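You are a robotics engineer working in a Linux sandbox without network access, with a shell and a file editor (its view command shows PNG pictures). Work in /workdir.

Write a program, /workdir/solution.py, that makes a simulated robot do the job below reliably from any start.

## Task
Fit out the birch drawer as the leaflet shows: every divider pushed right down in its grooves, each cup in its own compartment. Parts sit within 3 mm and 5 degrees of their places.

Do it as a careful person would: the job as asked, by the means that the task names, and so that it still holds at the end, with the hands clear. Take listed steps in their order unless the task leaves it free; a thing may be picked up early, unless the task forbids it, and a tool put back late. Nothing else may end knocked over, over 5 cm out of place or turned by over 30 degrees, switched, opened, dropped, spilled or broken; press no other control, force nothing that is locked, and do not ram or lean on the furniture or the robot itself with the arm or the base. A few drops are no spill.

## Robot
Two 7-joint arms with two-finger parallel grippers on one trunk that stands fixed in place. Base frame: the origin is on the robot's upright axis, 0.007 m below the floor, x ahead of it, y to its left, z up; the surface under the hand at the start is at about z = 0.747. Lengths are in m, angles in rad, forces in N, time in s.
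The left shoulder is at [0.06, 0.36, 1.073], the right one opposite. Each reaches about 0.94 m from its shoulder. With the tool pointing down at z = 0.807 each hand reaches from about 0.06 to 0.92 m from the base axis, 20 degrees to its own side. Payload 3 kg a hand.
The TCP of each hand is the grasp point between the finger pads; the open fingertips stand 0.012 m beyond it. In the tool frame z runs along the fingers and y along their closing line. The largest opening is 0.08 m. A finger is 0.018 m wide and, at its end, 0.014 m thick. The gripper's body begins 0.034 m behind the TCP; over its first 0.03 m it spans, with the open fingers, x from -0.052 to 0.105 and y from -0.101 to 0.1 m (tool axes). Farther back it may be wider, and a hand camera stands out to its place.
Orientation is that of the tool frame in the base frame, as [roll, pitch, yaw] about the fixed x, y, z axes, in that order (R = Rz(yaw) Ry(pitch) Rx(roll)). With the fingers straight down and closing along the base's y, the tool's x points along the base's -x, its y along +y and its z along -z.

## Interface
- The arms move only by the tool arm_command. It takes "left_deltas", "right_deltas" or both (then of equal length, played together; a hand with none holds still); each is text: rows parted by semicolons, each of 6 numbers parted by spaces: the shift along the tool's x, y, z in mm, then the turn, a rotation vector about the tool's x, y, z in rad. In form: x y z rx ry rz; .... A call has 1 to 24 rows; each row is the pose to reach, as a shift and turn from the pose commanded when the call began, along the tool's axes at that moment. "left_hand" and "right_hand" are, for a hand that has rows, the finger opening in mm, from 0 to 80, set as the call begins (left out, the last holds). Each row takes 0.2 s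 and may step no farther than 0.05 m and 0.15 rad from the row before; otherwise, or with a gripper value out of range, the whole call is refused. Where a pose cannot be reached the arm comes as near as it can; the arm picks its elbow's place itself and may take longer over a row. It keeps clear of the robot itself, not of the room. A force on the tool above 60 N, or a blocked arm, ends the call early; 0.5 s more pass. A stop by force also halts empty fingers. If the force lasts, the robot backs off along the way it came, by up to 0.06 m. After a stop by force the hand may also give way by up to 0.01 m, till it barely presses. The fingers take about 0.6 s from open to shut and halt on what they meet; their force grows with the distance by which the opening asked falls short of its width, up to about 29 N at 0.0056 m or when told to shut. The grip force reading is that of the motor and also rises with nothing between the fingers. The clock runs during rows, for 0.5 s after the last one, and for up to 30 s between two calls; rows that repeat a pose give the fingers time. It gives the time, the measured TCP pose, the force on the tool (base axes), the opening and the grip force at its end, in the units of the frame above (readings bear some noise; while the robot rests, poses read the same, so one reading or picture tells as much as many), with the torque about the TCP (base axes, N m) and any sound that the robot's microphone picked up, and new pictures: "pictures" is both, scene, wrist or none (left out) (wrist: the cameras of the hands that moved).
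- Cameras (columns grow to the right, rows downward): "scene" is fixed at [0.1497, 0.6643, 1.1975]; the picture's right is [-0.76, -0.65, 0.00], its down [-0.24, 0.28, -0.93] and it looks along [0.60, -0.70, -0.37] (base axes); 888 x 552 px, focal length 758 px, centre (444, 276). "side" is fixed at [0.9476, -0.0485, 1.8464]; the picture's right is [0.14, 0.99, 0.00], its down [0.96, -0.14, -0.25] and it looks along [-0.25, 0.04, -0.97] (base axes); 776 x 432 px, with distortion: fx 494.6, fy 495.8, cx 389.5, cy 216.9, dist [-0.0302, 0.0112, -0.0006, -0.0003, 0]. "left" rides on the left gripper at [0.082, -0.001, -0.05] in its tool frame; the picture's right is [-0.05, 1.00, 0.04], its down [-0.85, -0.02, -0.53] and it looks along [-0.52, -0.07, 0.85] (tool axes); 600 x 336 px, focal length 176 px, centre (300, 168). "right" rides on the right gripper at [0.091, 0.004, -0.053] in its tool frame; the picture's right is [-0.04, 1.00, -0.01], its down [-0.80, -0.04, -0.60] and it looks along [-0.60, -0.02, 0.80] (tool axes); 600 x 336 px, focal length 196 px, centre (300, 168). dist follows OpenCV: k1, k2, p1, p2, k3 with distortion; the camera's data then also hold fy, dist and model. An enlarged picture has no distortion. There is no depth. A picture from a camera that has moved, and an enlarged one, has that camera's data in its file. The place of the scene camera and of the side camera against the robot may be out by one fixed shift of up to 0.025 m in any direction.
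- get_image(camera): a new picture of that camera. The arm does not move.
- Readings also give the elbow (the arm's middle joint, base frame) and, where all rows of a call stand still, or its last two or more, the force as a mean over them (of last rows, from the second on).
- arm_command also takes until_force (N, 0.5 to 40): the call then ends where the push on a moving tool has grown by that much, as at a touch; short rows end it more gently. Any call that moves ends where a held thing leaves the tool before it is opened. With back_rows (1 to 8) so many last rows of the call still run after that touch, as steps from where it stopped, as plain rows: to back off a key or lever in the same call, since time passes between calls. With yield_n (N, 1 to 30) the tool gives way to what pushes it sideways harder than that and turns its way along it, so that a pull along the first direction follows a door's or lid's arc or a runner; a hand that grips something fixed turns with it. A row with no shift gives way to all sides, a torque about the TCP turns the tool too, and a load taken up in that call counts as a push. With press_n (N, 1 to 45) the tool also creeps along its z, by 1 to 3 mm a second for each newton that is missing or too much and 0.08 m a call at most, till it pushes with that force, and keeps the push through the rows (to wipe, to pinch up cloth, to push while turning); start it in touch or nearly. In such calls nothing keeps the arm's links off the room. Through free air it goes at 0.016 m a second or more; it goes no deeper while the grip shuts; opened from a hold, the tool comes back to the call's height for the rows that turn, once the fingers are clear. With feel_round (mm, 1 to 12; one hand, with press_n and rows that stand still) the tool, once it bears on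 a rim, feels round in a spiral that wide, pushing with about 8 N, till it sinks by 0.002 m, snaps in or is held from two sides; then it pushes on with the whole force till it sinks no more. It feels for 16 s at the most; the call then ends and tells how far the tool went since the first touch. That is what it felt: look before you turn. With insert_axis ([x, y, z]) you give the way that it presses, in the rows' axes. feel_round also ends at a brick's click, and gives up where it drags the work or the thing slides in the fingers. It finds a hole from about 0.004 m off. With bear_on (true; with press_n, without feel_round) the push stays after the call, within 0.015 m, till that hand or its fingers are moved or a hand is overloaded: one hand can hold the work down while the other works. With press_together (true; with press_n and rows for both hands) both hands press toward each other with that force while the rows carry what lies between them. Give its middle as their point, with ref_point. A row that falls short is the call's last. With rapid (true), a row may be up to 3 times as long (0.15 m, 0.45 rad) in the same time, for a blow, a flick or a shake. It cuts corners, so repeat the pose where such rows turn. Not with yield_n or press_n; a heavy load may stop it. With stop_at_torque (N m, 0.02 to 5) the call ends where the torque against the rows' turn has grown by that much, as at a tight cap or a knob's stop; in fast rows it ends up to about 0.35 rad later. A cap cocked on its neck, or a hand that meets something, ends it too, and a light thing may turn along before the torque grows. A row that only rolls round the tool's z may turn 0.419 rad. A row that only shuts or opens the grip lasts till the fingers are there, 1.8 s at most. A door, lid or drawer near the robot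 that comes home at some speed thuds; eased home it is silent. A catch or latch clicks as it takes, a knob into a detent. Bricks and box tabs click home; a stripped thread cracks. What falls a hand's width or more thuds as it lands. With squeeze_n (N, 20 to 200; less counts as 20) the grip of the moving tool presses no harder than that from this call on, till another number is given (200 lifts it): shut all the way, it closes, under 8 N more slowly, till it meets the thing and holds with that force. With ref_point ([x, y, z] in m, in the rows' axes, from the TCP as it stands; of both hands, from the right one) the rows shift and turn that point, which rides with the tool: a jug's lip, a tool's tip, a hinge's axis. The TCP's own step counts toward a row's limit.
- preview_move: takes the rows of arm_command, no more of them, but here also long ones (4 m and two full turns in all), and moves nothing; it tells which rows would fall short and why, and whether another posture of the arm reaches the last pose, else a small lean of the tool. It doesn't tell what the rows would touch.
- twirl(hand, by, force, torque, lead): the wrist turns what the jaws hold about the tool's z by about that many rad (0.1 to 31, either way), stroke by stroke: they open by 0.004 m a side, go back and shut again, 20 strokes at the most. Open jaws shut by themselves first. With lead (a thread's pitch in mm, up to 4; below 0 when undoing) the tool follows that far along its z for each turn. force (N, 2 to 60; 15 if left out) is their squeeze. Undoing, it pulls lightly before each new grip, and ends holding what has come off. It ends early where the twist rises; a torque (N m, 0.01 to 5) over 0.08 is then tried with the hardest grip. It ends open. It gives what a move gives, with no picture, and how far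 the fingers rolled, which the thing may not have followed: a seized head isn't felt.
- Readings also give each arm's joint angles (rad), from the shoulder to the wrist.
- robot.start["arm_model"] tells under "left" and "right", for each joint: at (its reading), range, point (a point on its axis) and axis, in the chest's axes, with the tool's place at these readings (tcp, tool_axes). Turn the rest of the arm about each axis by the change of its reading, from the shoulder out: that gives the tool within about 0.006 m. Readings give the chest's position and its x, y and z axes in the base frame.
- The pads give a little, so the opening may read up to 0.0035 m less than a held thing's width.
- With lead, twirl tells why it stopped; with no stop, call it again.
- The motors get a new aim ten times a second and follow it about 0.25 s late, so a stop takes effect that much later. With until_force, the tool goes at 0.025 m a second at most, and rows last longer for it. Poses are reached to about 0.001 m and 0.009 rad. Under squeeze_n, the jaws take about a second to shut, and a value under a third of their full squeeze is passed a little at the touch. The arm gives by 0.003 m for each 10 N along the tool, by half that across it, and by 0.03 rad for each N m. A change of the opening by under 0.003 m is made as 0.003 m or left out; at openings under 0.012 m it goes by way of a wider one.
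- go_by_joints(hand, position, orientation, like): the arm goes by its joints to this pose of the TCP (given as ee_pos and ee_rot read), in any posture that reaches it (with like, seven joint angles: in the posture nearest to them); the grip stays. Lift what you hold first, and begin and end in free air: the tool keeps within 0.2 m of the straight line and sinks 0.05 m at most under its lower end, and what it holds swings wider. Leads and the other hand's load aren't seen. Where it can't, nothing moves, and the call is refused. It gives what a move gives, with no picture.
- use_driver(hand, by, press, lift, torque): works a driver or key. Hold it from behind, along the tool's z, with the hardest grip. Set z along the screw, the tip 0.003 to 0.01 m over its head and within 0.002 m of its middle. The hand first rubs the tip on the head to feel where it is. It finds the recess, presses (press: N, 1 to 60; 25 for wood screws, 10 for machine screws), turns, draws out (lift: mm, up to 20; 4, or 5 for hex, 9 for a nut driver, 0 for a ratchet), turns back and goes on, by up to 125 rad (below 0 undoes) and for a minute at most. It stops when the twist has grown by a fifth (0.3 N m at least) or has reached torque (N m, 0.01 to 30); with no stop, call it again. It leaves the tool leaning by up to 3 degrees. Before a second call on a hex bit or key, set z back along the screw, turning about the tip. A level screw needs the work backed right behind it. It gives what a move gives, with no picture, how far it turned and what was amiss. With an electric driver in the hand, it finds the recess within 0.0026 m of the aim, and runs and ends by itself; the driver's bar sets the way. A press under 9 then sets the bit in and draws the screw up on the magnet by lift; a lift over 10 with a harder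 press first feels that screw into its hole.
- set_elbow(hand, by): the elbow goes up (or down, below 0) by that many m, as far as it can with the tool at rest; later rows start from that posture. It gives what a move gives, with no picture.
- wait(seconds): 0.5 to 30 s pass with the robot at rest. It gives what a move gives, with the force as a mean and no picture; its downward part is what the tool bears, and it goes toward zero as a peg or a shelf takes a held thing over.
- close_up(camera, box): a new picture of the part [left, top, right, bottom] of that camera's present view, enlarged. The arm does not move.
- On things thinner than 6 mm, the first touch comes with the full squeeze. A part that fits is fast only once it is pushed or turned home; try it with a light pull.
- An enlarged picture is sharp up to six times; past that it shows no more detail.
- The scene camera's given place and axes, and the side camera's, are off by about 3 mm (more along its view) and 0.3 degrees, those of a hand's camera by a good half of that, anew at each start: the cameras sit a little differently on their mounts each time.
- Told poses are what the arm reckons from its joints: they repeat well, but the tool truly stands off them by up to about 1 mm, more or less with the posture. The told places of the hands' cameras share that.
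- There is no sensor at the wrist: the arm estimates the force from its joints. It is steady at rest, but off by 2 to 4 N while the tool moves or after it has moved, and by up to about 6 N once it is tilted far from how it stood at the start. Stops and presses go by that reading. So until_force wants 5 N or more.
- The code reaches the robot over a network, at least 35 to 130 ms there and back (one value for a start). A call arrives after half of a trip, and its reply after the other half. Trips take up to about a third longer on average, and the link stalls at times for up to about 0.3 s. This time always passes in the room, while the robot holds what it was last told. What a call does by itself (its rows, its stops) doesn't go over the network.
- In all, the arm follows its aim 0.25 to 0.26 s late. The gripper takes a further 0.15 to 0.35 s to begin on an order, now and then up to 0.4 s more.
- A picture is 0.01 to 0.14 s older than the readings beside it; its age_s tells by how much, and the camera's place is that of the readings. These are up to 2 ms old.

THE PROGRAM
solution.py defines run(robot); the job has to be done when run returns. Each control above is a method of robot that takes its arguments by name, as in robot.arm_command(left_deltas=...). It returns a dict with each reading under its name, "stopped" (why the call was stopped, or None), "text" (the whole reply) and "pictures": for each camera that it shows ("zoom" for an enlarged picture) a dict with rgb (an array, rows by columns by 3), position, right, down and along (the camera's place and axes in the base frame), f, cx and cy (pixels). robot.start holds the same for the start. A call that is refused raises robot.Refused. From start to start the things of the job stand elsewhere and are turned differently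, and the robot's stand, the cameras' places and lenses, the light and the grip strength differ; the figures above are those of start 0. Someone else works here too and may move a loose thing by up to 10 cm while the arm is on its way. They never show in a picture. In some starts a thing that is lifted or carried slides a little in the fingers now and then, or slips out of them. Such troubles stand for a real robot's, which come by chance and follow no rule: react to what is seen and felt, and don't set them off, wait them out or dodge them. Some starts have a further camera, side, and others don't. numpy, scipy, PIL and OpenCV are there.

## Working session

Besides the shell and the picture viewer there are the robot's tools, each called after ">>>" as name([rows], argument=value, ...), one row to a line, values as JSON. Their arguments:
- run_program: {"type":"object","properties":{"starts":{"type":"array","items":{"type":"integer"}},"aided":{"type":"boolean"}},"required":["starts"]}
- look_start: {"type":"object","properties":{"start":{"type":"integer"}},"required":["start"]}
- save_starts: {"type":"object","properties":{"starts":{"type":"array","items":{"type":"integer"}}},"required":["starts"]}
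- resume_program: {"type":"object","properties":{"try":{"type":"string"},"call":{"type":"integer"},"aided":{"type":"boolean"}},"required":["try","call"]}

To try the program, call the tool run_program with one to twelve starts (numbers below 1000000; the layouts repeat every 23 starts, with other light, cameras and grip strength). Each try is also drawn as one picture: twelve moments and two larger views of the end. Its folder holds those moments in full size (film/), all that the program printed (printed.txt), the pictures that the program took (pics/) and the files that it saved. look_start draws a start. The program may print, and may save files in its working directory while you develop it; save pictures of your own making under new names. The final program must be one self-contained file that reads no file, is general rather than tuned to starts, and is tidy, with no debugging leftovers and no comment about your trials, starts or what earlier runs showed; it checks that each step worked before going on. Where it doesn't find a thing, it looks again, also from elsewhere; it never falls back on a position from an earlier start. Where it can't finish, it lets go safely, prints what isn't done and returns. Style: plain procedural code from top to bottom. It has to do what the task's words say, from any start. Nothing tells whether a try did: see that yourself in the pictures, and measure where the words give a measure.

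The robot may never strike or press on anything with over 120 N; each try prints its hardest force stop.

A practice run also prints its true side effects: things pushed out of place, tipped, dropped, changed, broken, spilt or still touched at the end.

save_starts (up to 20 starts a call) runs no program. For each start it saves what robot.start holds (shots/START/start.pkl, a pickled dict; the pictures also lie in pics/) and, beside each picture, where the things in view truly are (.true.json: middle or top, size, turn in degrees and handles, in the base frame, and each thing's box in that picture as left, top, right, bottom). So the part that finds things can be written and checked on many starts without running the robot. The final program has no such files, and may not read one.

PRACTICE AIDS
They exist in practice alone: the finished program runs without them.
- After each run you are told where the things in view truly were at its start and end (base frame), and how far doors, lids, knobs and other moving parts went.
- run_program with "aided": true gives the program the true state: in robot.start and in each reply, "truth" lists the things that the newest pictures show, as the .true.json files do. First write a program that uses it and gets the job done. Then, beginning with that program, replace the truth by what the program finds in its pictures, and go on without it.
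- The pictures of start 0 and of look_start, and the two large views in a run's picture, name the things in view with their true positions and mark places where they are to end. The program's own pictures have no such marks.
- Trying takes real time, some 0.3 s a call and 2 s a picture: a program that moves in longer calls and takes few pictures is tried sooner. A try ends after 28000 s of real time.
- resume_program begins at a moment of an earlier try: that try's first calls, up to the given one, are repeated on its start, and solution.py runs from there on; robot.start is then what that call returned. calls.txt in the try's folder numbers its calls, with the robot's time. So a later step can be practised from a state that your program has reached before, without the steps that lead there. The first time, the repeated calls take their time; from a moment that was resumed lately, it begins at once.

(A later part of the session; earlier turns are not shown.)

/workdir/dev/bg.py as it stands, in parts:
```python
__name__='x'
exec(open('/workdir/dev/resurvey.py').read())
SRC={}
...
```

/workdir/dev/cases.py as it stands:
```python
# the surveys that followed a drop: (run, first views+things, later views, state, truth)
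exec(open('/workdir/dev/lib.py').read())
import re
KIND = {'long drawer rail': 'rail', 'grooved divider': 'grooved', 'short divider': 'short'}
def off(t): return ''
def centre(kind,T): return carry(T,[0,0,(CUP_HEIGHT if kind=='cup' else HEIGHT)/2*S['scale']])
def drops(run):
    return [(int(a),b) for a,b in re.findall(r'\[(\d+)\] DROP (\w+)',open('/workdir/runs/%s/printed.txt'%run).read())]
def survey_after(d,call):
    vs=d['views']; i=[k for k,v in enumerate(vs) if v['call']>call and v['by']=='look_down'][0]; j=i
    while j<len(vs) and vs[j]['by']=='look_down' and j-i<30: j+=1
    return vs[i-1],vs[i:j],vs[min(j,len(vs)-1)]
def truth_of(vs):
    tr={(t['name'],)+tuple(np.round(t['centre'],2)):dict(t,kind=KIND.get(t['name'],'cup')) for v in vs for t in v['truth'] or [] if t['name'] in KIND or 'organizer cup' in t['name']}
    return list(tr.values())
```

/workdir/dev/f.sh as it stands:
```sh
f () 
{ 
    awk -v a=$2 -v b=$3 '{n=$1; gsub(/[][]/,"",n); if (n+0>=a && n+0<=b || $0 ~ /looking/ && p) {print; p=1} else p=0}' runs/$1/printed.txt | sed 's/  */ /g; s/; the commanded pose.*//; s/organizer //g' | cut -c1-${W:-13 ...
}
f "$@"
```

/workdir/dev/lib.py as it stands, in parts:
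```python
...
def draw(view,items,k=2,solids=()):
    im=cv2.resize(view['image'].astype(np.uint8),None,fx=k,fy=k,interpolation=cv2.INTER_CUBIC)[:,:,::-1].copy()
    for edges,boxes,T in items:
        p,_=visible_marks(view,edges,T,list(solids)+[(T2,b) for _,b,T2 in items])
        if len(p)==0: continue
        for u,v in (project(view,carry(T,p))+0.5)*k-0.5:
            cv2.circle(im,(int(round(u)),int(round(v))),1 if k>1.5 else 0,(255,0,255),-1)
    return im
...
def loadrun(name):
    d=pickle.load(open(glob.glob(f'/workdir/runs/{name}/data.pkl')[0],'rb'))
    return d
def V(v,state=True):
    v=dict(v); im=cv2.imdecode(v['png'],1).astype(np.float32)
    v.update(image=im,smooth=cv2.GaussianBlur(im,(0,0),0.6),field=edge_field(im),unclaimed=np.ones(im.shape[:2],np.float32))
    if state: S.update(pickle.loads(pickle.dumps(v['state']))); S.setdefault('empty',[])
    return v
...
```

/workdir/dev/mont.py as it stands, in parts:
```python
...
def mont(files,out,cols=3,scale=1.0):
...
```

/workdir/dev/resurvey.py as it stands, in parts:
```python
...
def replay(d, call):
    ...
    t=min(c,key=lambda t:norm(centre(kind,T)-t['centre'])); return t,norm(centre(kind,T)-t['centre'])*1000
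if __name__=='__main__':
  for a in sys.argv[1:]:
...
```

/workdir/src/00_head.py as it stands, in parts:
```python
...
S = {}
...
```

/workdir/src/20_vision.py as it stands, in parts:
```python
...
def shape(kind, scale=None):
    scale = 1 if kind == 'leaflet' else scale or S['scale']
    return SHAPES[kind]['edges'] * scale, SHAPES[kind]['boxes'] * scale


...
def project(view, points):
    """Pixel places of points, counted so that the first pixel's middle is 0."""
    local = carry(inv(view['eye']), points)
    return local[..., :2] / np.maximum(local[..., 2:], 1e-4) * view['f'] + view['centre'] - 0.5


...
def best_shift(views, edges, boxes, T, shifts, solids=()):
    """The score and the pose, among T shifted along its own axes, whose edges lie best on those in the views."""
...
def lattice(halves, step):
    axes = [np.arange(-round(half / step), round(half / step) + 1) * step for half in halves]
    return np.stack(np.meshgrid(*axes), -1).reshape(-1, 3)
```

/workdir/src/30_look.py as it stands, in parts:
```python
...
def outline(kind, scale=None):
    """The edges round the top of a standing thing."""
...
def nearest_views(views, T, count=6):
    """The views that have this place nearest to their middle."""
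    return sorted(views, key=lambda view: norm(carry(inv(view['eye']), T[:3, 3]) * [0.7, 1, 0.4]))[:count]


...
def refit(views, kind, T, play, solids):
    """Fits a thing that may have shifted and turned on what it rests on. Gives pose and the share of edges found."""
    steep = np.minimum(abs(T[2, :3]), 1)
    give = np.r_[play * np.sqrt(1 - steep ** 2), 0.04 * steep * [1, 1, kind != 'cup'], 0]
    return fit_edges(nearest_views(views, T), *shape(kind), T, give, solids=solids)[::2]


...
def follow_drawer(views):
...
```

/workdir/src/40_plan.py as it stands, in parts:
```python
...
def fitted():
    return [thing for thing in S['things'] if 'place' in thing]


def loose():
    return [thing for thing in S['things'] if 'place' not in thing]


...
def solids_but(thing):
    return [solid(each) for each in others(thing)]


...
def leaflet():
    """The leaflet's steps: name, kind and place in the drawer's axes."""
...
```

```bash
cd /workdir && sed -n '/^def visible_marks/,/^def detect/p' src/20_vision.py; sed -n '/^def nearest_views/,/^$/p' src/*.py; cat > dev/c9.py <<'E'
exec(open('/workdir/dev/cases.py').read())
def log(*a): pass
def surveys(d):
    vs=d['views']; i=0
    while i<len(vs):
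        j=i
        while j<len(vs) and vs[j]['by']=='look_down': j+=1
        if j-i>=13 and j<len(vs): yield vs[i:i+13],vs[j]
        i=j+1
for run in sys.argv[1:]:
    d=loadrun(run); seen=set()
    for vs,after in surveys(d):
        V(after); n=len(fitted())
        if n in seen or n==0: continue
        seen.add(n); views=[V(v,False) for v in vs]; follow_drawer(views); out=[]
        four=[views[i] for i in (0,1,6,7)]
        for vv in (views,four):
            pos=['%.0f'%(100*refit(vv,t['kind'],t['T'],0.001,solids_but(t))[1]) for t in sorted(fitted(),key=lambda t:np.argmin([norm(s[2][:3,3]-t['place'][:3,3]) for s in leaflet()]))]
            neg=['%.0f'%(100*refit(vv,k,S['drawer']['T']@p,0.001,solids_but(None))[1]) for _,k,p in leaflet()[n:]]
            out.append(' '.join(pos)+' | '+' '.join(neg))
        print(run,vs[0]['call'],'   //   '.join(out),flush=True)
E
(python3 dev/c9.py 064_start308 064_start309 064_start311 064_start301 061_start288 061_start289 061_start290 061_start291 056_start279 056_start283 > /tmp/r1.txt 2>&1 & python3 dev/c9.py 061_start292 061_start293 061_start294 061_start295 055_start253 055_start261 055_start262 056_start285 > /tmp/r2.txt 2>&1; wait); cat /tmp/r1.txt /tmp/r2.txt
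```

```text
def visible_marks(view, edges, T, solids, spacing=4.0):
    """Points and directions, a few pixels apart, on those edges of a thing at T that the view shows."""
    lengths = norm(edges[:, 1] - edges[:, 0], axis=1)
    nearest = norm(carry(T, edges.mean(1)) - view['eye'][:3, 3], axis=1)
    counts = np.clip(lengths * view['f'] / nearest / spacing + 0.3, 1, 250).astype(int)
    points, directions = along_edges(edges, counts)
    pixels = project(view, carry(T, points))
    stride = norm(project(view, carry(T, points + directions * np.repeat(lengths / np.maximum(counts, 1), counts)[:, None])) - pixels, axis=1)
    keep = in_frame(view, pixels, 4) & (np.diff(np.floor(np.cumsum(np.minimum(stride / spacing, 1))), prepend=0) > 0)
    keep[keep] = ~hidden(view, carry(T, points[keep]), solids)
    return points[keep], directions[keep]


def find_edges(view, points, directions, reach):
    """For points on edges: how far off, in pixels, the picture has edges, how strong they are,
    and by how many pixels each point's edge moves with the point."""
    pixels = project(view, points)
    tangent = project(view, points + 1e-4 * directions) - pixels
    tangent /= norm(tangent, axis=1, keepdims=True) + 1e-12
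    normal = tangent[:, ::-1] * [-1, 1]
    slope = np.stack([((project(view, points + 1e-5 * axis) - pixels) * normal).sum(1) / 1e-5 for axis in np.eye(3)], 1)
    steps = np.arange(-reach - 1.5, reach + 1.6, 0.5)
    spots = pixels[:, None, None] + steps[:, None, None] * normal[:, None, None] + np.array([[-1.2], [0], [1.2]]) * tangent[:, None, None]
    profile = read_pixels(view['smooth'], spots).mean(2)
    rise = norm(profile[:, 2:] - profile[:, :-2], axis=2)
    before, here, after = rise[:, :-2], rise[:, 1:-1], rise[:, 2:]
    crest = (here > before) & (here >= after) & (here > 2.0)
    offsets = steps[2:-2] + 0.25 * (after - before) / np.maximum(2 * here - before - after, 1e-6)
    return np.where(crest, offsets, 0), np.where(crest, here, 0), slope


def fit_edges(views, edges, boxes, T, give, reach=3.0, solids=()):
    """Moves a shape from T till its edges lie on those in the views. `give` tells how far it may
    shift and turn along its own axes, and grow. Gives pose, growth and the share of edges found."""
    give = np.array(give, float) + 1e-9
    moved, growth, share = np.zeros(7), 1.0, 0.0
    for width in (reach, max(0.6 * reach, 1.5), 1.5, 1.0):
        offsets, strengths, slopes = [], [], []
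        for view in views:
            points, directions = visible_marks(view, edges * growth, T, list(solids) + [(T, boxes * growth)])
            if len(points):
                offset, strength, slope = find_edges(view, carry(T, points), directions @ T[:3, :3].T, np.ceil(2 * width))
                slope = slope @ T[:3, :3]
                offsets.append(offset)
                strengths.append(strength)
                slopes.append(np.c_[slope, np.cross(points, slope), (points * slope).sum(1)])
        if sum(map(len, offsets)) < 12:
            return T, growth, 0.0
        offsets, strengths, J = np.vstack(offsets), np.vstack(strengths), np.vstack(slopes) * give
        trust = strengths / (strengths + 6)
        step, each = np.zeros(7), np.arange(len(J))
        for _ in range(5):
            misses = offsets - (J @ step)[:, None]
            merit = trust / (1 + (misses / width) ** 2) ** 2
            pick = merit.argmax(1)
            weight = merit[each, pick] * 4 / width ** 2
            step = np.linalg.solve(J.T @ (J * weight[:, None]) + np.eye(7), J.T @ (weight * offsets[each, pick]) - moved)
        moved += step
        T = T @ pose((step * give)[:3], turn((step * give)[3:6]))
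        growth *= 1 + step[6] * give[6]
        share = ((np.abs(misses) < 0.9) & (strengths > 2.5)).any(1).mean()
    return T, growth, share


def agreement(view, T, points, directions, shifts=0):
    """For each mark of a thing at T: nearly 1 where the view has an edge that runs its way."""
    tangents = project(view, carry(T, points + 1e-4 * directions)) - project(view, carry(T, points))
    return (read_pixels(view['field'], project(view, carry(T, points + shifts))) * doubled(tangents)).sum(-1)


def best_shift(views, edges, boxes, T, shifts, solids=()):
    """The score and the pose, among T shifted along its own axes, whose edges lie best on those in the views."""
    total, count = np.zeros(len(shifts)), 1e-9
    for view in views:
        points, directions = visible_marks(view, edges, T, list(solids) + [(T, boxes)], spacing=8.0)
        if len(points):
            total, count = total + agreement(view, T, points, directions, shifts[:, None]).sum(1), count + len(points)
    return total.max() / count, T @ pose(shifts[total.argmax()])


def softened(view, blur):
    return dict(view, field=cv2.GaussianBlur(view['field'], (0, 0), blur))


def read_chart(view, chart, points):
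    """What a chart of every second pixel holds for each point, given in the camera's axes; 0 for those out of sight."""
    depth, (rows, columns) = np.maximum(points[..., 2, :], 1e-4), view['depth'].shape
    u, v = ((points[..., k, :] / depth * view['f'] + view['centre'][k]).astype(int) // 2 for k in (0, 1))
    seen = (u >= 0) & (u < columns) & (v >= 0) & (v < rows)
    cells = (v * columns + u) * seen
    return view[chart].take(cells) * (seen & (depth < view['depth'].take(cells) + 0.002))


def lattice(halves, step):
    axes = [np.arange(-round(half / step), round(half / step) + 1) * step for half in halves]
    return np.stack(np.meshgrid(*axes), -1).reshape(-1, 3)
def nearest_views(views, T, count=6):
    """The views that have this place nearest to their middle."""
    return sorted(views, key=lambda view: norm(carry(inv(view['eye']), T[:3, 3]) * [0.7, 1, 0.4]))[:count]

064_start308 521 86 71 66 68 59 65 59 62 93 70 | 43 35 36 29 33   //   86 73 69 70 69 77 64 62 94 70 | 39 38 35 31 35
064_start309 578 90 75 76 79 81 66 65 70 78 93 79 82 | 33 34 34   //   90 75 77 86 85 67 81 89 82 94 79 92 | 36 32 33
064_start311 497 82 71 65 68 69 59 57 60 90 76 85 86 82 | 24 23   //   83 60 66 79 75 64 61 63 73 72 90 97 76 | 29 32
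064_start301 361 87 68 65 69 70 64 55 59 89 87 | 31 34 42 30 30   //   87 68 68 69 74 61 66 69 93 89 | 31 35 34 28 36
061_start288 403 87 82 84 74 82 70 73 75 96 94 89 92 | 28 25 28   //   89 83 82 82 89 89 98 93 96 95 91 95 | 34 34 32
061_start288 506 87 76 82 82 82 73 79 76 94 96 95 97 76 | 28 26   //   89 81 81 88 91 95 96 91 92 95 94 97 67 | 40 29
061_start290 537 90 75 68 71 73 83 63 57 97 98 94 94 | 27 28 28   //   90 72 73 72 71 87 86 74 98 98 93 95 | 34 30 35
061_start290 633 88 72 59 68 71 65 55 56 94 96 82 86 90 | 31 24   //   88 63 65 71 68 78 74 63 98 96 85 90 85 | 29 32
061_start291 429 95 86 86 86 86 86 82 78 90 96 96 97 | 28 35 31   //   96 88 89 86 84 94 91 94 92 98 98 98 | 35 33 30
061_start291 650 95 87 83 87 86 87 88 80 88 94 96 94 94 | 33 29   //   96 86 84 89 82 96 95 96 90 97 97 97 92 | 33 34
056_start279 354 80 69 77 75 72 | 36 33 24 45 51 44 29 33 28 24   //   80 85 78 82 85 | 34 32 23 36 52 50 35 36 27 22
056_start279 612 79 67 76 76 78 74 95 | 24 41 52 34 32 35 28 26   //   79 84 80 84 90 95 95 | 21 37 52 45 31 33 29 27
056_start279 759 80 71 77 77 79 76 91 95 77 | 45 42 36 34 33 32   //   80 85 82 85 91 96 94 96 67 | 45 53 33 36 32 32
056_start283 231 93 92 93 95 96 | 28 24 25 32 50 47 35 35 24 23   //   93 94 93 95 94 | 35 25 26 32 50 49 35 34 23 24
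056_start283 399 94 93 93 94 96 98 97 | 21 43 46 50 37 36 31 25   //   94 94 95 94 95 98 96 | 24 37 47 48 37 33 31 29
056_start283 636 89 91 92 95 95 93 99 98 97 | 37 44 35 25 32 27   //   88 92 92 96 95 93 99 97 98 | 38 49 33 27 35 26
061_start292 484 86 83 82 82 75 86 92 80 83 97 93 83 | 37 36 33   //   88 83 86 86 83 96 95 97 81 97 95 98 | 34 37 35
061_start292 598 85 86 82 84 76 91 92 85 84 92 85 91 78 | 31 31   //   88 83 87 87 81 94 99 97 78 91 88 94 88 | 32 36
061_start293 402 92 83 86 82 79 85 93 92 90 86 92 84 | 40 36 35   //   92 87 87 89 94 93 99 98 96 93 96 96 | 36 37 33
061_start293 495 86 81 85 78 75 81 89 90 93 77 87 79 92 | 37 35   //   86 85 84 82 95 96 94 98 97 89 92 89 94 | 40 38
061_start294 453 89 81 65 74 68 80 51 75 91 86 92 88 | 34 38 34   //   89 73 68 79 77 77 67 70 88 83 94 90 | 41 36 40
061_start294 548 88 80 74 81 71 78 56 75 93 89 87 84 96 | 34 34   //   88 73 74 83 85 71 66 69 90 86 88 91 89 | 29 35
061_start295 443 90 91 92 91 90 95 98 94 91 85 86 82 | 42 41 40   //   90 92 93 93 90 99 98 99 96 87 88 80 | 46 41 40
055_start253 559 93 85 82 89 79 90 92 96 90 | 45 33 35 37 27 26   //   93 93 91 87 84 96 92 94 90 | 44 32 30 30 27 27
055_start261 203 91 90 | 11 11 12 27 14 18 37 46 25 13 21 18 15   //   94 88 | 11 9 12 36 20 24 36 45 25 15 29 17 16
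055_start261 535 92 88 91 | 13 13 30 15 22 36 47 23 11 22 19 14   //   93 89 91 | 10 15 37 22 24 35 56 21 18 24 19 18
055_start262 453 95 74 70 84 78 72 57 77 91 | 60 31 25 33 28 31   //   95 69 69 87 91 56 64 92 82 | 55 27 27 36 27 35
055_start262 943 94 76 74 78 76 81 73 81 92 87 93 71 91 72 | 33   //   94 71 70 81 90 77 74 92 85 87 92 76 83 60 | 31
056_start285 235 73 57 57 70 63 | 23 22 21 25 45 25 34 24 19 18   //   73 61 55 71 76 | 24 25 22 29 45 24 31 23 20 20
056_start285 396 69 52 56 72 62 59 66 | 18 23 38 22 36 29 32 26   //   69 61 59 72 75 55 56 | 27 22 38 20 39 30 29 29
056_start285 532 76 57 60 74 61 58 66 78 76 | 44 22 36 30 29 26   //   76 75 66 73 75 59 70 90 83 | 42 21 42 31 28 32
```

```bash
cd /workdir && sed -n '/^def outline/,/^$/p;/^def edge_field/,/^$/p' src/*.py; python3 - <<'E'
s=open('/workdir/dev/c9.py').read()
s=s.replace("refit(vv,t['kind'],t['T'],0.001,solids_but(t))[1]","score(vv,t['kind'],t['T'],solids_but(t))").replace("refit(vv,k,S['drawer']['T']@p,0.001,solids_but(None))[1]","score(vv,k,S['drawer']['T']@p,solids_but(None))")
s=s.replace("def surveys","""def score(views,kind,T,solids):
    return best_shift(nearest_views(views,T),outline(kind),shape(kind)[1],T,lattice([0.0018,0.0018,0],0.0006),solids)[0]
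def surveys""")
open('/workdir/dev/c9.py','w').write(s)
E
(python3 dev/c9.py 064_start308 064_start309 064_start311 064_start301 061_start288 061_start289 061_start290 061_start291 056_start279 056_start283 > /tmp/r1.txt 2>&1 & python3 dev/c9.py 061_start292 061_start293 061_start294 061_start295 055_start253 055_start261 055_start262 056_start285 > /tmp/r2.txt 2>&1; wait); cat /tmp/r1.txt /tmp/r2.txt | cut -c10-
```

```text
def edge_field(image, blur=0.8):
    """Edges as doubled directions (cos, sin), nearly 1 long on the crest of any clear edge."""
    image = cv2.GaussianBlur(image, (0, 0), blur)
    gx, gy = (cv2.Scharr(image, cv2.CV_32F, *order) / 32 for order in ((1, 0), (0, 1)))
    field = np.dstack([(gx * gx - gy * gy).sum(2), (2 * gx * gy).sum(2)])
    power = norm(field, axis=2) + 1e-9
    strength = np.sqrt(power)
    crest = cv2.dilate(strength, np.ones((3, 3), np.uint8))
    weight = (strength / crest) ** 2 * strength / (strength + 2.5)
    return (field * (weight / power)[..., None]).astype(np.float32)

def outline(kind, scale=None):
    """The edges round the top of a standing thing."""
    edges = shape(kind, scale)[0]
    if kind in LENGTH:
        x, y, z = edges.max((0, 1))
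        return ring(rectangle(x, y), z)
    return edges[(edges[..., 2] > edges[..., 2].max() - 1e-6).all(1)]

308 521 46 33 28 25 21 45 37 38 70 63 | -5 -5 10 6 7   //   46 31 29 27 26 41 41 38 73 64 | -7 -6 5 2 3
309 578 47 35 38 31 40 56 52 56 66 73 71 64 | 8 7 9   //   47 31 35 36 47 55 58 64 64 73 71 67 | 3 5 7
311 497 40 35 28 27 33 45 45 47 71 63 68 55 62 | 4 4   //   41 30 30 32 43 43 39 49 54 62 75 62 55 | 4 1
301 361 49 33 37 36 40 56 50 53 70 73 | -6 4 9 9 6   //   49 31 40 38 41 54 57 59 66 74 | -7 7 8 6 4
288 403 38 38 38 40 37 54 54 56 72 75 65 58 | 4 7 4   //   42 34 38 42 37 62 63 66 68 75 65 56 | 7 10 2
288 506 36 35 40 39 39 54 54 59 68 70 72 59 60 | 5 3   //   38 35 40 41 40 64 63 69 64 70 74 60 55 | 9 1
290 537 49 41 43 35 38 64 56 51 71 78 79 64 | 9 9 6   //   49 38 43 34 34 62 61 60 70 78 79 64 | 9 4 5
290 633 50 37 35 30 37 56 49 47 70 77 51 62 69 | 8 6   //   50 34 35 29 34 59 56 54 69 77 51 61 66 | 5 4
291 429 44 39 42 44 39 68 62 56 73 76 69 63 | 4 7 4   //   48 36 41 42 36 66 65 59 75 76 69 62 | 6 6 3
291 650 47 41 38 45 41 65 65 58 72 74 70 62 68 | 7 3   //   49 40 36 44 39 69 67 62 68 74 69 61 65 | 6 1
279 354 44 38 42 36 42 | -1 -0 -6 -2 4 6 -7 7 0 -0   //   44 45 46 41 43 | -1 -0 -5 0 5 8 -9 7 -0 -0
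279 612 46 41 42 37 44 63 73 | -6 -2 6 3 -4 9 9 1   //   46 47 48 42 46 75 73 | -7 -0 8 3 -8 11 8 1
279 759 45 42 45 39 47 64 74 70 62 | 2 7 -6 8 8 3   //   45 47 51 43 46 71 74 72 59 | 2 11 -7 11 7 3
283 231 52 42 34 42 40 | -1 -7 -4 2 6 7 -3 5 -0 -1   //   52 44 39 46 44 | 3 -5 -3 4 6 5 -4 6 0 -1
283 399 50 43 42 47 44 66 63 | -4 5 2 11 -2 9 8 2   //   49 44 44 50 49 63 65 | -3 9 1 11 -7 10 7 2
283 636 49 39 40 44 43 51 63 69 67 | 1 10 -2 9 9 4   //   48 37 44 48 46 51 62 69 66 | 2 10 -7 10 9 4
292 484 47 44 46 44 45 64 65 64 63 74 76 66 | 3 8 5   //   50 41 48 43 51 68 69 74 63 77 78 72 | 5 6 2
292 598 49 41 44 46 45 63 63 65 66 76 71 65 62 | 8 7   //   50 42 48 46 47 67 71 74 64 76 71 62 65 | 4 3
293 402 49 42 43 38 45 66 65 62 69 75 72 66 | 14 12 8   //   49 40 44 38 46 69 71 69 74 76 73 70 | 11 7 4
293 495 44 44 45 39 45 60 63 62 71 67 69 64 71 | 11 7   //   44 41 45 39 46 67 70 68 73 70 69 67 71 | 7 5
294 453 55 38 28 26 27 49 38 57 65 81 73 62 | 7 9 4   //   55 34 28 31 38 48 37 53 60 81 75 65 | 3 3 4
294 548 57 34 29 37 32 46 38 56 67 74 70 57 72 | 8 4   //   57 29 28 40 46 46 37 55 62 71 72 63 67 | 1 2
295 443 46 41 50 50 42 65 66 63 68 74 72 59 | 10 12 7   //   46 39 49 51 43 67 68 65 67 75 72 53 | 12 11 6
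253 559 55 46 44 39 45 67 67 68 69 | 15 -2 -3 13 10 8   //   55 45 48 39 42 68 67 70 73 | 16 -4 -7 8 3 3
261 203 51 47 | -11 -14 -7 2 -8 -10 -5 10 14 -1 1 3 -4   //   52 44 | -11 -14 -4 11 -10 -8 -8 7 13 -2 4 -1 -3
261 535 53 47 49 | -5 -5 2 -8 -9 -6 6 12 -2 1 3 -4   //   54 45 49 | -12 -4 13 -7 -10 -7 8 15 -5 4 2 -3
262 453 52 38 34 41 38 51 44 55 72 | 33 -6 -7 7 6 10   //   52 31 34 41 50 44 51 62 60 | 30 -7 -9 -2 1 6
262 943 53 41 36 38 39 53 47 53 71 67 73 50 72 56 | 9   //   53 36 34 38 48 52 50 58 61 68 72 57 64 50 | 6
285 235 45 29 36 37 33 | 4 -9 -12 -3 10 -7 -7 3 -0 -2   //   45 27 36 38 44 | 9 -8 -11 -1 11 -9 -7 6 -0 -3
285 396 39 29 37 40 31 45 49 | -9 -4 6 -6 5 11 7 2   //   39 33 37 41 42 41 45 | -9 -2 6 -7 5 7 1 -0
285 532 39 31 40 37 37 44 49 53 61 | 9 -7 5 9 7 6   //   39 26 40 38 49 40 51 54 60 | 8 -8 5 8 2 3
```

```bash
cd /workdir && python3 - <<'E'
s=open('/workdir/dev/c9.py').read()
s=s.replace("    return best_shift(nearest_views(views,T),outline(kind)","    e=shape(kind)[0]\n    return best_shift(nearest_views(views,T),e[(e[...,2]>0.03).all(1)]")
open('/workdir/dev/c9b.py','w').write(s)
E
(python3 dev/c9b.py 064_start308 064_start309 064_start311 064_start301 061_start290 > /tmp/r1.txt 2>&1 & python3 dev/c9b.py 061_start294 055_start261 056_start285 > /tmp/r2.txt 2>&1; wait); cat /tmp/r1.txt /tmp/r2.txt | cut -c10-; sed -n '/^def look(/,/^def watch/p' src/30_look.py
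```

```text
308 521 51 39 39 33 23 45 37 38 70 63 | -5 -5 10 6 7   //   51 38 40 34 29 41 41 38 73 64 | -7 -6 5 2 3
309 578 51 44 43 42 48 56 52 56 66 73 71 64 | 8 7 9   //   51 39 41 47 56 55 58 64 64 73 71 67 | 3 5 7
311 497 43 43 34 37 39 45 45 47 71 63 68 55 62 | 4 4   //   44 33 35 42 52 43 39 49 54 62 75 62 55 | 4 1
301 361 52 40 45 48 49 56 50 53 70 73 | -6 4 9 9 6   //   52 42 48 47 47 54 57 59 66 74 | -7 7 8 6 4
290 537 54 47 49 45 47 64 56 51 71 78 79 64 | 9 9 6   //   54 43 49 45 42 62 61 60 70 78 79 64 | 9 4 5
290 633 54 44 39 39 44 56 49 47 70 77 51 62 69 | 8 6   //   54 40 39 40 38 59 56 54 69 77 51 61 66 | 5 4
294 453 60 46 35 36 33 49 38 57 65 81 73 62 | 7 9 4   //   60 37 34 40 45 48 37 53 60 81 75 65 | 3 3 4
294 548 60 42 38 44 35 46 38 56 67 74 70 57 72 | 8 4   //   60 34 37 46 51 46 37 55 62 71 72 63 67 | 1 2
261 203 54 59 | -8 -10 -3 2 -8 -10 -5 10 14 -1 1 3 -4   //   56 54 | -7 -10 -1 11 -10 -8 -8 7 13 -2 4 -1 -3
261 535 57 60 59 | -5 -2 2 -8 -9 -6 6 12 -2 1 3 -4   //   57 55 58 | -10 -0 13 -7 -10 -7 8 15 -5 4 2 -3
285 235 49 33 42 47 36 | 4 -9 -12 -3 10 -7 -7 3 -0 -2   //   49 30 42 48 49 | 9 -8 -11 -1 11 -9 -7 6 -0 -3
285 396 44 32 46 50 37 45 49 | -9 -4 6 -6 5 11 7 2   //   44 35 46 51 49 41 45 | -9 -2 6 -7 5 7 1 -0
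285 532 46 37 48 46 38 44 49 53 61 | 9 -7 5 9 7 6   //   46 33 48 47 51 40 51 54 60 | 8 -8 5 8 2 3
def look(hand, target, yaw, tilt, distance):
    """Aims the camera at the target, as near to that tilt as the arm allows."""
    park(other(hand))
    for lean in np.arange(tilt, 1.0, 0.05):
        goal = viewpoint(hand, target, yaw, lean, distance)
        if reaches(hand, goal, 0.70):
            return travel(hand, goal, S['table'] + 0.18, rest=3)
    return False


def watch(hand, T):
```

```bash
cd /workdir && bash dev/f.sh 064_start308 511 850 | grep -v "found cup\|colours" | cut -c1-200
```

```text
[511] SETBACK [('birch drawer', [0.664, -0.056, 0.776], -90.0, 0), ('short divider', [0.586, -0.134, 0.817], -90.0, 2), ('short di
[515] REPLY stopped in row 5 (right hand): the force on the tool changed by as much as was asked
[515] down [-0.05 -0.34 -0.61 -1.45 0.86 2.41]
[547] follow [-0.32 -0.14 0.34 3.56 -2.27 -6.31]
[547] found short 0.37 [ 809.86 -321.56 751.19] 94 0 [ 0.14 -1.44]
[587] follow [-0.27 2.73 -0. -0. 0. 1.32]
[587] found short 0.28 [359.33 18.93 773.59] 81 65 [ 1.67 -16.93]
[587] short relay left cost 1.7 span 10 [-0. 0. 35.08] pitch -0.20 roll 0.00
[590] relocate short [ -2.17 -0.14 2.82 -18.65 0.53 6.02] 0.63
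[592] shut 0.0099 41.2
[595] REPLY stopped in row 1 (left hand): the force on the tool changed by as much as was asked
[595] down [ -5.85 0.2 -30.39 -1.23 -1. 1.76]
[597] cross divider direct left cost 0.3 span 10 [-0. 0. 35.08] pitch -0.00 roll 0.00
[599] relocate short [-5.73 -0.03 -0. 0. -0. 0.35] 0.57
[600] REPLY stopped in row 2 (left hand): the force on the tool changed by as much as was asked
cross divider: the hand met something; looking again.
[601] SETBACK [('birch drawer', [0.663, -0.056, 0.776], -90.0, 0), ('short divider', [0.361, 0.009, 0.782], 20.0, 90), ('short div
[631] follow [ 0.2 -2.93 -0. 0. -0. -1.14]
[631] found short 0.36 [ 809.98 -321.54 751.19] 94 0 [ 0.02 -1.46]
[671] follow [-0.25 3.04 -0. -0. 0. 1.18]
[671] found short 0.21 [356.6 -3.09 763.11] 92 29 [ 4.4 12.09]
[671] short relay right cost 0.3 span 10 [ 0. 0. 35.08] pitch -0.00 roll 0.00
[675] relocate short [ -3.6 -0.85 3.92 -6. 0.27 -17.67] 0.57
[677] shut 0.0099 41.0
[681] REPLY stopped in row 1 (right hand): the force on the tool changed by as much as was asked
[681] down [ -0.3 -0.3 -23.45 -5.59 -0. 0.2 ]
[683] cross divider direct right cost 0.4 span 10 [ 0. 0. 35.08] pitch -0.00 roll 0.00
[685] relocate short [ 6.25 0.89 -0. 0. 0. -0.57] 0.53
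[686] REPLY stopped in row 2 (right hand): the force on the tool changed by as much as was asked
cross divider: the hand met something; looking again.
[687] SETBACK [('birch drawer', [0.663, -0.056, 0.776], -90.0, 0), ('short divider', [0.36, 0.025, 0.782], 122.0, 90), ('short div
[718] follow [ 0.3 -2.83 0. -0. -0. -0.81]
[718] found short 0.37 [ 809.8 -321.53 751.19] 94 0 [ 0.2 -1.47]
[758] follow [-0.37 2.7 -0. -0. 0. 0.83]
[758] found short 0.30 [356.98 4.88 780.63] 133 86 [ 3.02 20.12]
[758] short relay left cost 6.4 span 10 [-0. 0. 35.08] pitch 0.80 roll 0.00
[761] relocate short [ -1.59 -2.67 -1.67 -23.8 -1.48 -9.61] 0.29
cross divider: the part is not where it was; looking again.
[762] SETBACK [('birch drawer', [0.663, -0.056, 0.776], -90.0, 0), ('short divider', [0.36, 0.025, 0.782], -180.0, 90), ('short di
[793] follow [ 0.4 -2.72 0. 0. -0. -0.93]
[793] found short 0.37 [ 809.95 -321.68 751.19] 94 0 [ 0.05 -1.32]
[833] follow [-0.25 2.72 -0. -0. 0. 0.54]
[833] found short 0.23 [357.06 9.41 780.42] 103 74 [ 2.94 15.59]
[833] short relay left cost 4.8 span 10 [-12.02 0. 35.08] pitch 0.80 roll 0.00
[836] relocate short [ -1.06 -2.23 -7.19 -8.9 0.45 -59.01] 0.75
[838] shut 0.0099 41.5
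[841] untwist left [ 0.02 -0.02 0.84 2.66 1.24 0.36 -1.87] [ 0.53 -0.01 0.33 2.66 1.23 0.35 -1.87] [ 0.17 -0.11 -0.2 2.15 -0.71 2.
[844] REPLY stopped in row 1 (left hand): the force on the tool changed by as much as was asked
[844] down [ 6.93 0. -6.57 3.17 -4. -1.54]
[846] cross divider direct left cost 0.7 span 10 [12.02 0. 35.08] pitch -0.00 roll 0.00
[848] relocate short [ 0.88 0.04 0. 0. 0. 40.3 ] 0.98
[850] shut 0.0099 41.2
```

```bash
cd /workdir && head -12 runs/064_start308/printed.txt | cut -c1-200; sed -n '/^def calibrate/,/^def find_wall/p' src/30_look.py; cat > dev/c10.py <<'E'
exec(open('/workdir/dev/resurvey.py').read().split("if __name__")[0])
d=loadrun('064_start308')
_ev=evidence
def evidence(views,kind,T):
    e=_ev(views,kind,T)
    if kind=='short' and T[0,3]<0.45 and e>0.05: print(len(views),T[:3,3]*1000,np.degrees(np.arccos(T[2,2])).round(),round(e,3))
    return e
views,truth=replay(d,511)
print([(t['centre'],t['yaw'],t['tilt']) for t in truth if t['centre'][0]<0.45])
th=[t for t in loose() if t['T'][0,3]<0.45][0]
ims=[]
for v in nearest_views(views,th['T']):
    u,w=project(v,centre('short',th['T'])).astype(int); im=np.pad(draw(v,[(*shape('short'),th['T'])],2),((200,200),(200,200),(0,0)))
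    ims.append(im[max(2*w+50,0):2*w+350,max(2*u+20,0):2*u+380]) if -50<w<400 and -50<u<650 else 0
mont(ims,'/workdir/dev/a4.png',3,1.2)
E
python3 dev/c10.py
```

```text
[2] calib left 0.95 [-0.02 -0.26  1.73  0.49 -2.19 -2.17]
[4] calib right 0.96 [-1.88 -1.05  0.36  0.01  1.44 -1.25]
[9] drawer [665.75 -55.91 745.18] -0.13087825976972853 404.69360963262056
[13] wall -1.5 0.618 0.27 0.05
[42]    follow [ 0.19  0.27  0.    0.    0.   -0.55]
[42] leaflet 0.78 [953.3  -34.2  753.38] -3.561565569716053
[42]    found rail 0.28 [875.08 -47.01 751.19] 85 0 [-0.08  1.01]
[42]    found grooved 0.38 [670.16 326.57 751.19] 137 0 [-0.16  0.43]
[42]    found grooved 0.36 [639.44 293.52 751.19] 137 0 [-0.44  0.48]
[42]    found grooved 0.34 [608.84 260.69 751.19] 137 0 [0.16 0.31]
[42]    found grooved 0.32 [578.37 227.77 751.19] 137 0 [-0.37  0.23]
[42]    found short 0.48 [ 602.67 -332.87  751.19] 93 0 [ 0.33 -1.13]
def calibrate(hand):
    """Finds how the camera truly sits on the hand, from the edges of the fingers."""
    told, fits = S['camera'][hand]['told'], []
    for y in (0.3, 0.2, 0.36):
        travel(hand, pose([0.45, y * side_of(hand), 0.97], tool_axes(0, 0.7)), 0.97, rest=3, width=0.08)
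        view = dict(snap(hand, tool(hand)[None, :3, 3], 2.2), blinds=[])
        edges = FINGER_EDGES + [0, opening(hand) / 2, 0]
        fingers = np.concatenate([edges, edges * [1, -1, 1]]), np.zeros((1, 2, 3))
        for depth in np.arange(-10, 11) / 1000:
            T = best_shift([view], *fingers, view['tool'], (lattice([0.007, 0.007, 0], 0.0003) + UP * depth) @ told[:3, :3].T)[1]
            T, _, share = fit_edges([view], *fingers, T, [0.002] * 3 + [0.0023] * 3 + [0], reach=2.0)
            fits.append((share, inv(T) @ view['eye']))
        share, S['camera'][hand]['mount'] = max(fits + [(0.5, told)], key=lambda fit: fit[0])
        log('calib', hand, share, mm(told, S['camera'][hand]['mount']))
        if share > 0.8:
            return


def corners(kind, T, margin=0.0):
    boxes = shape(kind)[1]
    low, high = boxes[:, 0].min(0) - [margin, margin, 0], boxes[:, 1].max(0) + [margin, margin, 0]
    return carry(T, np.stack(np.meshgrid(*zip(low, high)), -1).reshape(-1, 3))


def outline(kind, scale=None):
    """The edges round the top of a standing thing."""
    edges = shape(kind, scale)[0]
    if kind in LENGTH:
        x, y, z = edges.max((0, 1))
        return ring(rectangle(x, y), z)
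    return edges[(edges[..., 2] > edges[..., 2].max() - 1e-6).all(1)]


def cup_ring(walls):
    """Points round a cup's top, so many wall thicknesses in from its outside."""
    share = 1 - walls * CUP_WALL / CUP_RADIUS
    return outline('cup')[:48, 0] * [share, share, 1]


def find_drawer():
    """Finds the drawer, and with it the table's height and the scale of the kit."""
    for hand, y in (('left', 0.0), ('right', -0.1), ('left', 0.25), ('right', -0.3)):
        look(hand, [0.66, y, S['table'] + DRAWER_HEIGHT], -0.3 * side_of(hand), 0.3, 0.42)
        wide = snap(hand)
        yaws = np.radians(np.arange(-36, 37, 2))
        score, x, y, yaw, scale = max(
            detect([wide], outline('drawer', s), S['table'] + DRAWER_HEIGHT * s, (0.64, y), (0.2, 0.35), yaws, 0.004)[0] + (s,)
            for s in np.arange(0.88, 1.13, 0.02))
        if score < 0.35:
            continue
        T, growth, _ = fit_edges([wide], *shape('drawer', scale), upright(x, y, S['table'], yaw), [0.01, 0.01, 0, 0, 0, 0.05, 0.03])
        S['scale'] = scale = scale * growth
        look(hand, carry(T, [-0.02, 0, DRAWER_HEIGHT]), -0.3 * side_of(hand), 0.3, 0.18)
        views = [snap(hand)]
        # One view leaves the distance open: a nearer one picks it along that view's rays.
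        eye, trials = wide['eye'][:3, 3], []
        for k in np.arange(0.92, 1.08, 0.003):
            placed = pose(eye + (T[:3, 3] - eye) * k, T[:3, :3])
            trials.append(best_shift(views, *shape('drawer', scale * k), placed, lattice([0.002, 0.002, 0], 0.001)) + (scale * k,))
        _, T, scale = max(trials, key=lambda trial: trial[0])
        T, growth, share = fit_edges(views + [wide], *shape('drawer', scale), T, [0.01, 0.01, 0.01, 0, 0, 0.05, 0.03])
        if share > 0.5:
            # The grooves in the side walls tell which way round it stands.
            edges, boxes = shape('drawer', scale * growth)
            grooves = edges[(abs(edges[:, 0, 0]) < 0.1 * scale) & (np.ptp(edges[..., 2], axis=1) > 0.01)]
            T = max((T, T @ upright(0, 0, 0, np.pi)), key=lambda T: best_shift(views, grooves, boxes, T, lattice([0.002, 0.002, 0], 0.0005))[0])
            S.update(drawer={'kind': 'drawer', 'T': T}, home=T[:3, 3], scale=scale * growth, table=T[2, 3])
            return wide
    raise Stuck('the drawer was not found')


def find_wall():
30 [360.184  -26.9585 782.0741] 84.0 0.249
30 [359.7384  12.2147 763.0334] 32.0 0.229
30 [360.4518   3.1523 748.9517] 4.0 0.24
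30 [360.1207  24.2557 780.1225] 88.0 0.259
30 [358.4171   9.5552 763.9687] 38.0 0.211
30 [360.0522  25.758  779.2719] 83.0 0.244
30 [359.032   13.6214 772.0464] 42.0 0.167
30 [358.8162  10.4216 771.4112] 46.0 0.187
30 [360.4334 -24.0318 778.1908] 86.0 0.25
30 [358.3815  14.2914 746.284 ] 6.0 0.192
30 [360.2599   1.3282 749.1537] 1.0 0.259
30 [360.47     3.7163 748.1538] 5.0 0.234
30 [359.9572  25.1542 781.6266] 84.0 0.205
30 [360.2125 -13.6418 778.7793] 65.0 0.24
30 [360.4755   1.4494 746.0399] 0.0 0.224
30 [358.6665  10.7415 768.0262] 41.0 0.2
30 [359.6316  21.8535 777.7736] 73.0 0.264
30 [359.4863 -13.5034 770.1957] 38.0 0.226
30 [359.8321  27.786  778.1876] 77.0 0.21
30 [360.397    1.1919 748.2187] 1.0 0.248
30 [360.3155   1.2874 748.6012] 1.0 0.26
30 [359.7147  12.1298 775.9354] 67.0 0.214
30 [360.2393   1.2569 749.153 ] 1.0 0.262
30 [360.7215   7.8001 752.1079] 11.0 0.188
30 [359.2017  21.1608 771.0201] 51.0 0.205
30 [360.575    4.8422 749.0709] 7.0 0.218
30 [360.4147   1.2026 748.0048] 1.0 0.245
30 [360.7367  -2.2359 775.1636] 53.0 0.118
30 [359.3814   9.7793 774.3602] 51.0 0.204
30 [360.2146   1.3047 749.0939] 1.0 0.264
30 [359.4064  10.0963 774.201 ] 51.0 0.206
30 [360.214   24.1486 780.5008] 88.0 0.258
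30 [360.3782   2.5588 748.9629] 3.0 0.242
30 [358.592   10.69   762.9414] 35.0 0.232
30 [360.1139 -12.1084 776.7234] 68.0 0.262
30 [359.9328  25.2125 781.1829] 83.0 0.208
30 [362.0817  17.5094 805.7031] 75.0 0.111
30 [360.0503 -19.2839 779.6241] 67.0 0.241
30 [360.4807   4.0037 748.41  ] 5.0 0.23
30 [360.2076  11.0185 784.1289] 83.0 0.229
30 [359.3342  18.9342 773.5939] 65.0 0.28
30 [360.4818   4.026  748.3729] 5.0 0.23
30 [361.277  -12.9985 782.7442] 78.0 0.148
30 [360.1416  26.2133 779.6724] 84.0 0.23
30 [360.5268   4.2065 748.5467] 6.0 0.226
30 [361.1956  12.4376 797.0379] 82.0 0.124
30 [360.166    1.2137 749.1778] 1.0 0.269
30 [360.6024 -15.7464 779.5239] 72.0 0.245
30 [360.6829  33.5387 788.3407] 69.0 0.133
30 [359.2297  10.399  771.3594] 46.0 0.22
30 [359.5577  21.2665 778.6258] 74.0 0.252
30 [360.3171 -10.8875 779.1998] 71.0 0.254
30 [359.268   16.1601 773.5133] 60.0 0.238
30 [360.4563   1.3231 745.7492] 0.0 0.222
30 [359.3342  18.9342 773.5939] 65.0 0.28
[([0.361, 0.002, 0.768], -90.0, 0)]
```

View /workdir/dev/a4.png

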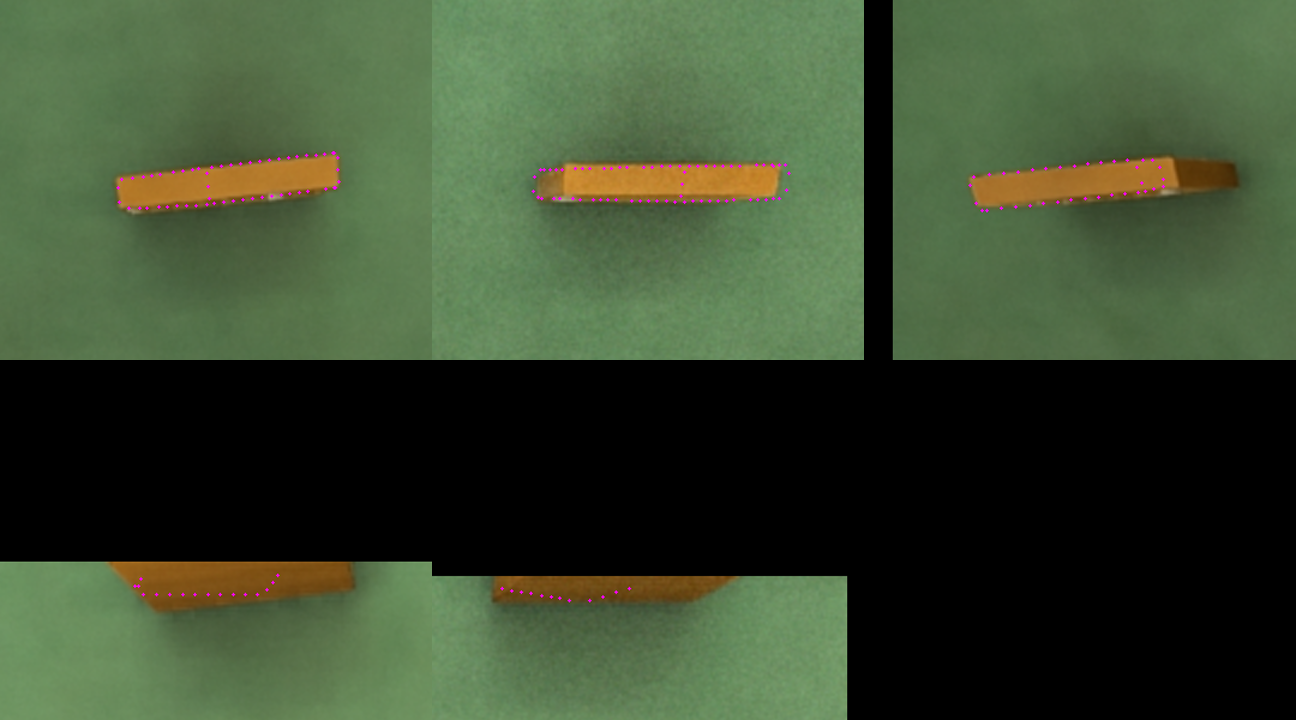

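```bash
cd /workdir; wc -l src/*.py dev/run.py; cat dev/run.py; cat dev/final.sh; cat dev/build.sh; cat dev/probe3.py; cat dev/probe9.py; cat dev/ed.py
```

```text
   69 src/00_head.py
  218 src/10_motion.py
  321 src/20_vision.py
  475 src/30_look.py
  234 src/40_plan.py
  581 src/50_work.py
   15 src/80_setup.py
   22 dev/run.py
 1935 total


def run(robot):
    set_up(robot)
    steps = []
    try:
        for hand in HANDS:
            come_in(hand)
            calibrate(hand)
        wide = find_drawer()
        find_wall()
        survey(wide)
        steps = leaflet()
        while steps:
            do_step(*steps[0])
            del steps[0]
    except (Stuck, robot.Refused) as trouble:
        print('Stopped: %s. Not done: %s.' % (trouble, ', '.join(step[0] for step in steps) or 'every step'))
    try:
        free_hands()
    except (Stuck, robot.Refused) as trouble:
        print('The hands are not clear: %s.' % trouble)
#!/bin/bash
# the finished program: no logs
cd /workdir && cat src/*.py dev/run.py | grep -v '^ *log(' > solution.py; python3 -c "import ast;ast.parse(open('/workdir/solution.py').read())"; wc -l solution.py
#!/bin/bash
cd /workdir && cat src/*.py dev/debug.py ${1:-dev/probe3.py} > solution.py && python3 -m pyflakes solution.py 2>/dev/null; python3 -c "import ast;ast.parse(open('/workdir/solution.py').read())"

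def run(robot):
    set_up(Spy(robot))
    try:
        for h in HANDS:
            come_in(h); calibrate(h)
        wide = find_drawer()
        log('drawer', S['drawer']['T'][:3, 3] * 1000, np.degrees(yaw_of(S['drawer']['T'])), S['scale'] * 404)
        find_wall()
        survey(wide)
        for step in leaflet()[:NSTEPS]:
            do_step(*step)
        free_hands()
        log('DONE')
    except Stuck as e:
        log('STUCK', e)
    finally:
        r = S['robot'].get_image(camera='scene'); DBG['notes'].append(r.get('truth'))
        dump()
        print(' ' * 2500)
NSTEPS, SURVEYS = 15, 8
def survey(*a, _s=survey):
    DBG['n'] = DBG.get('n', 0) + 1
    if DBG['n'] > SURVEYS: raise Stuck('enough surveys')
    _s(*a)

def run(robot):
    restore(robot)
    S.setdefault('home', S['drawer']['T'][:3, 3]); S['failed'] = []; S['dragged'] = []
    for t in S['things']: t.pop('held', None)
    try:
        n = len(fitted())
        free_hands()
        survey()
        for step in leaflet()[n:n + NSTEPS]:
            do_step(*step)
        free_hands()
        log('DONE')
    except Stuck as e:
        log('STUCK', e)
    finally:
        dump()
        print(' ' * 2500)
NSTEPS = 1
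H,M,V,L,P,W,U=['/workdir/src/'+n+'.py' for n in ('00_head','10_motion','20_vision','30_look','40_plan','50_work','80_setup')]
def cut(f,a,b,new):
    s=open(f).read(); i=s.index(a); j=s.index(b,i); open(f,'w').write(s[:i]+new+s[j:])
def rep(f,a,b):
    s=open(f).read(); assert s.count(a)==1,(a,s.count(a)); open(f,'w').write(s.replace(a,b))
```

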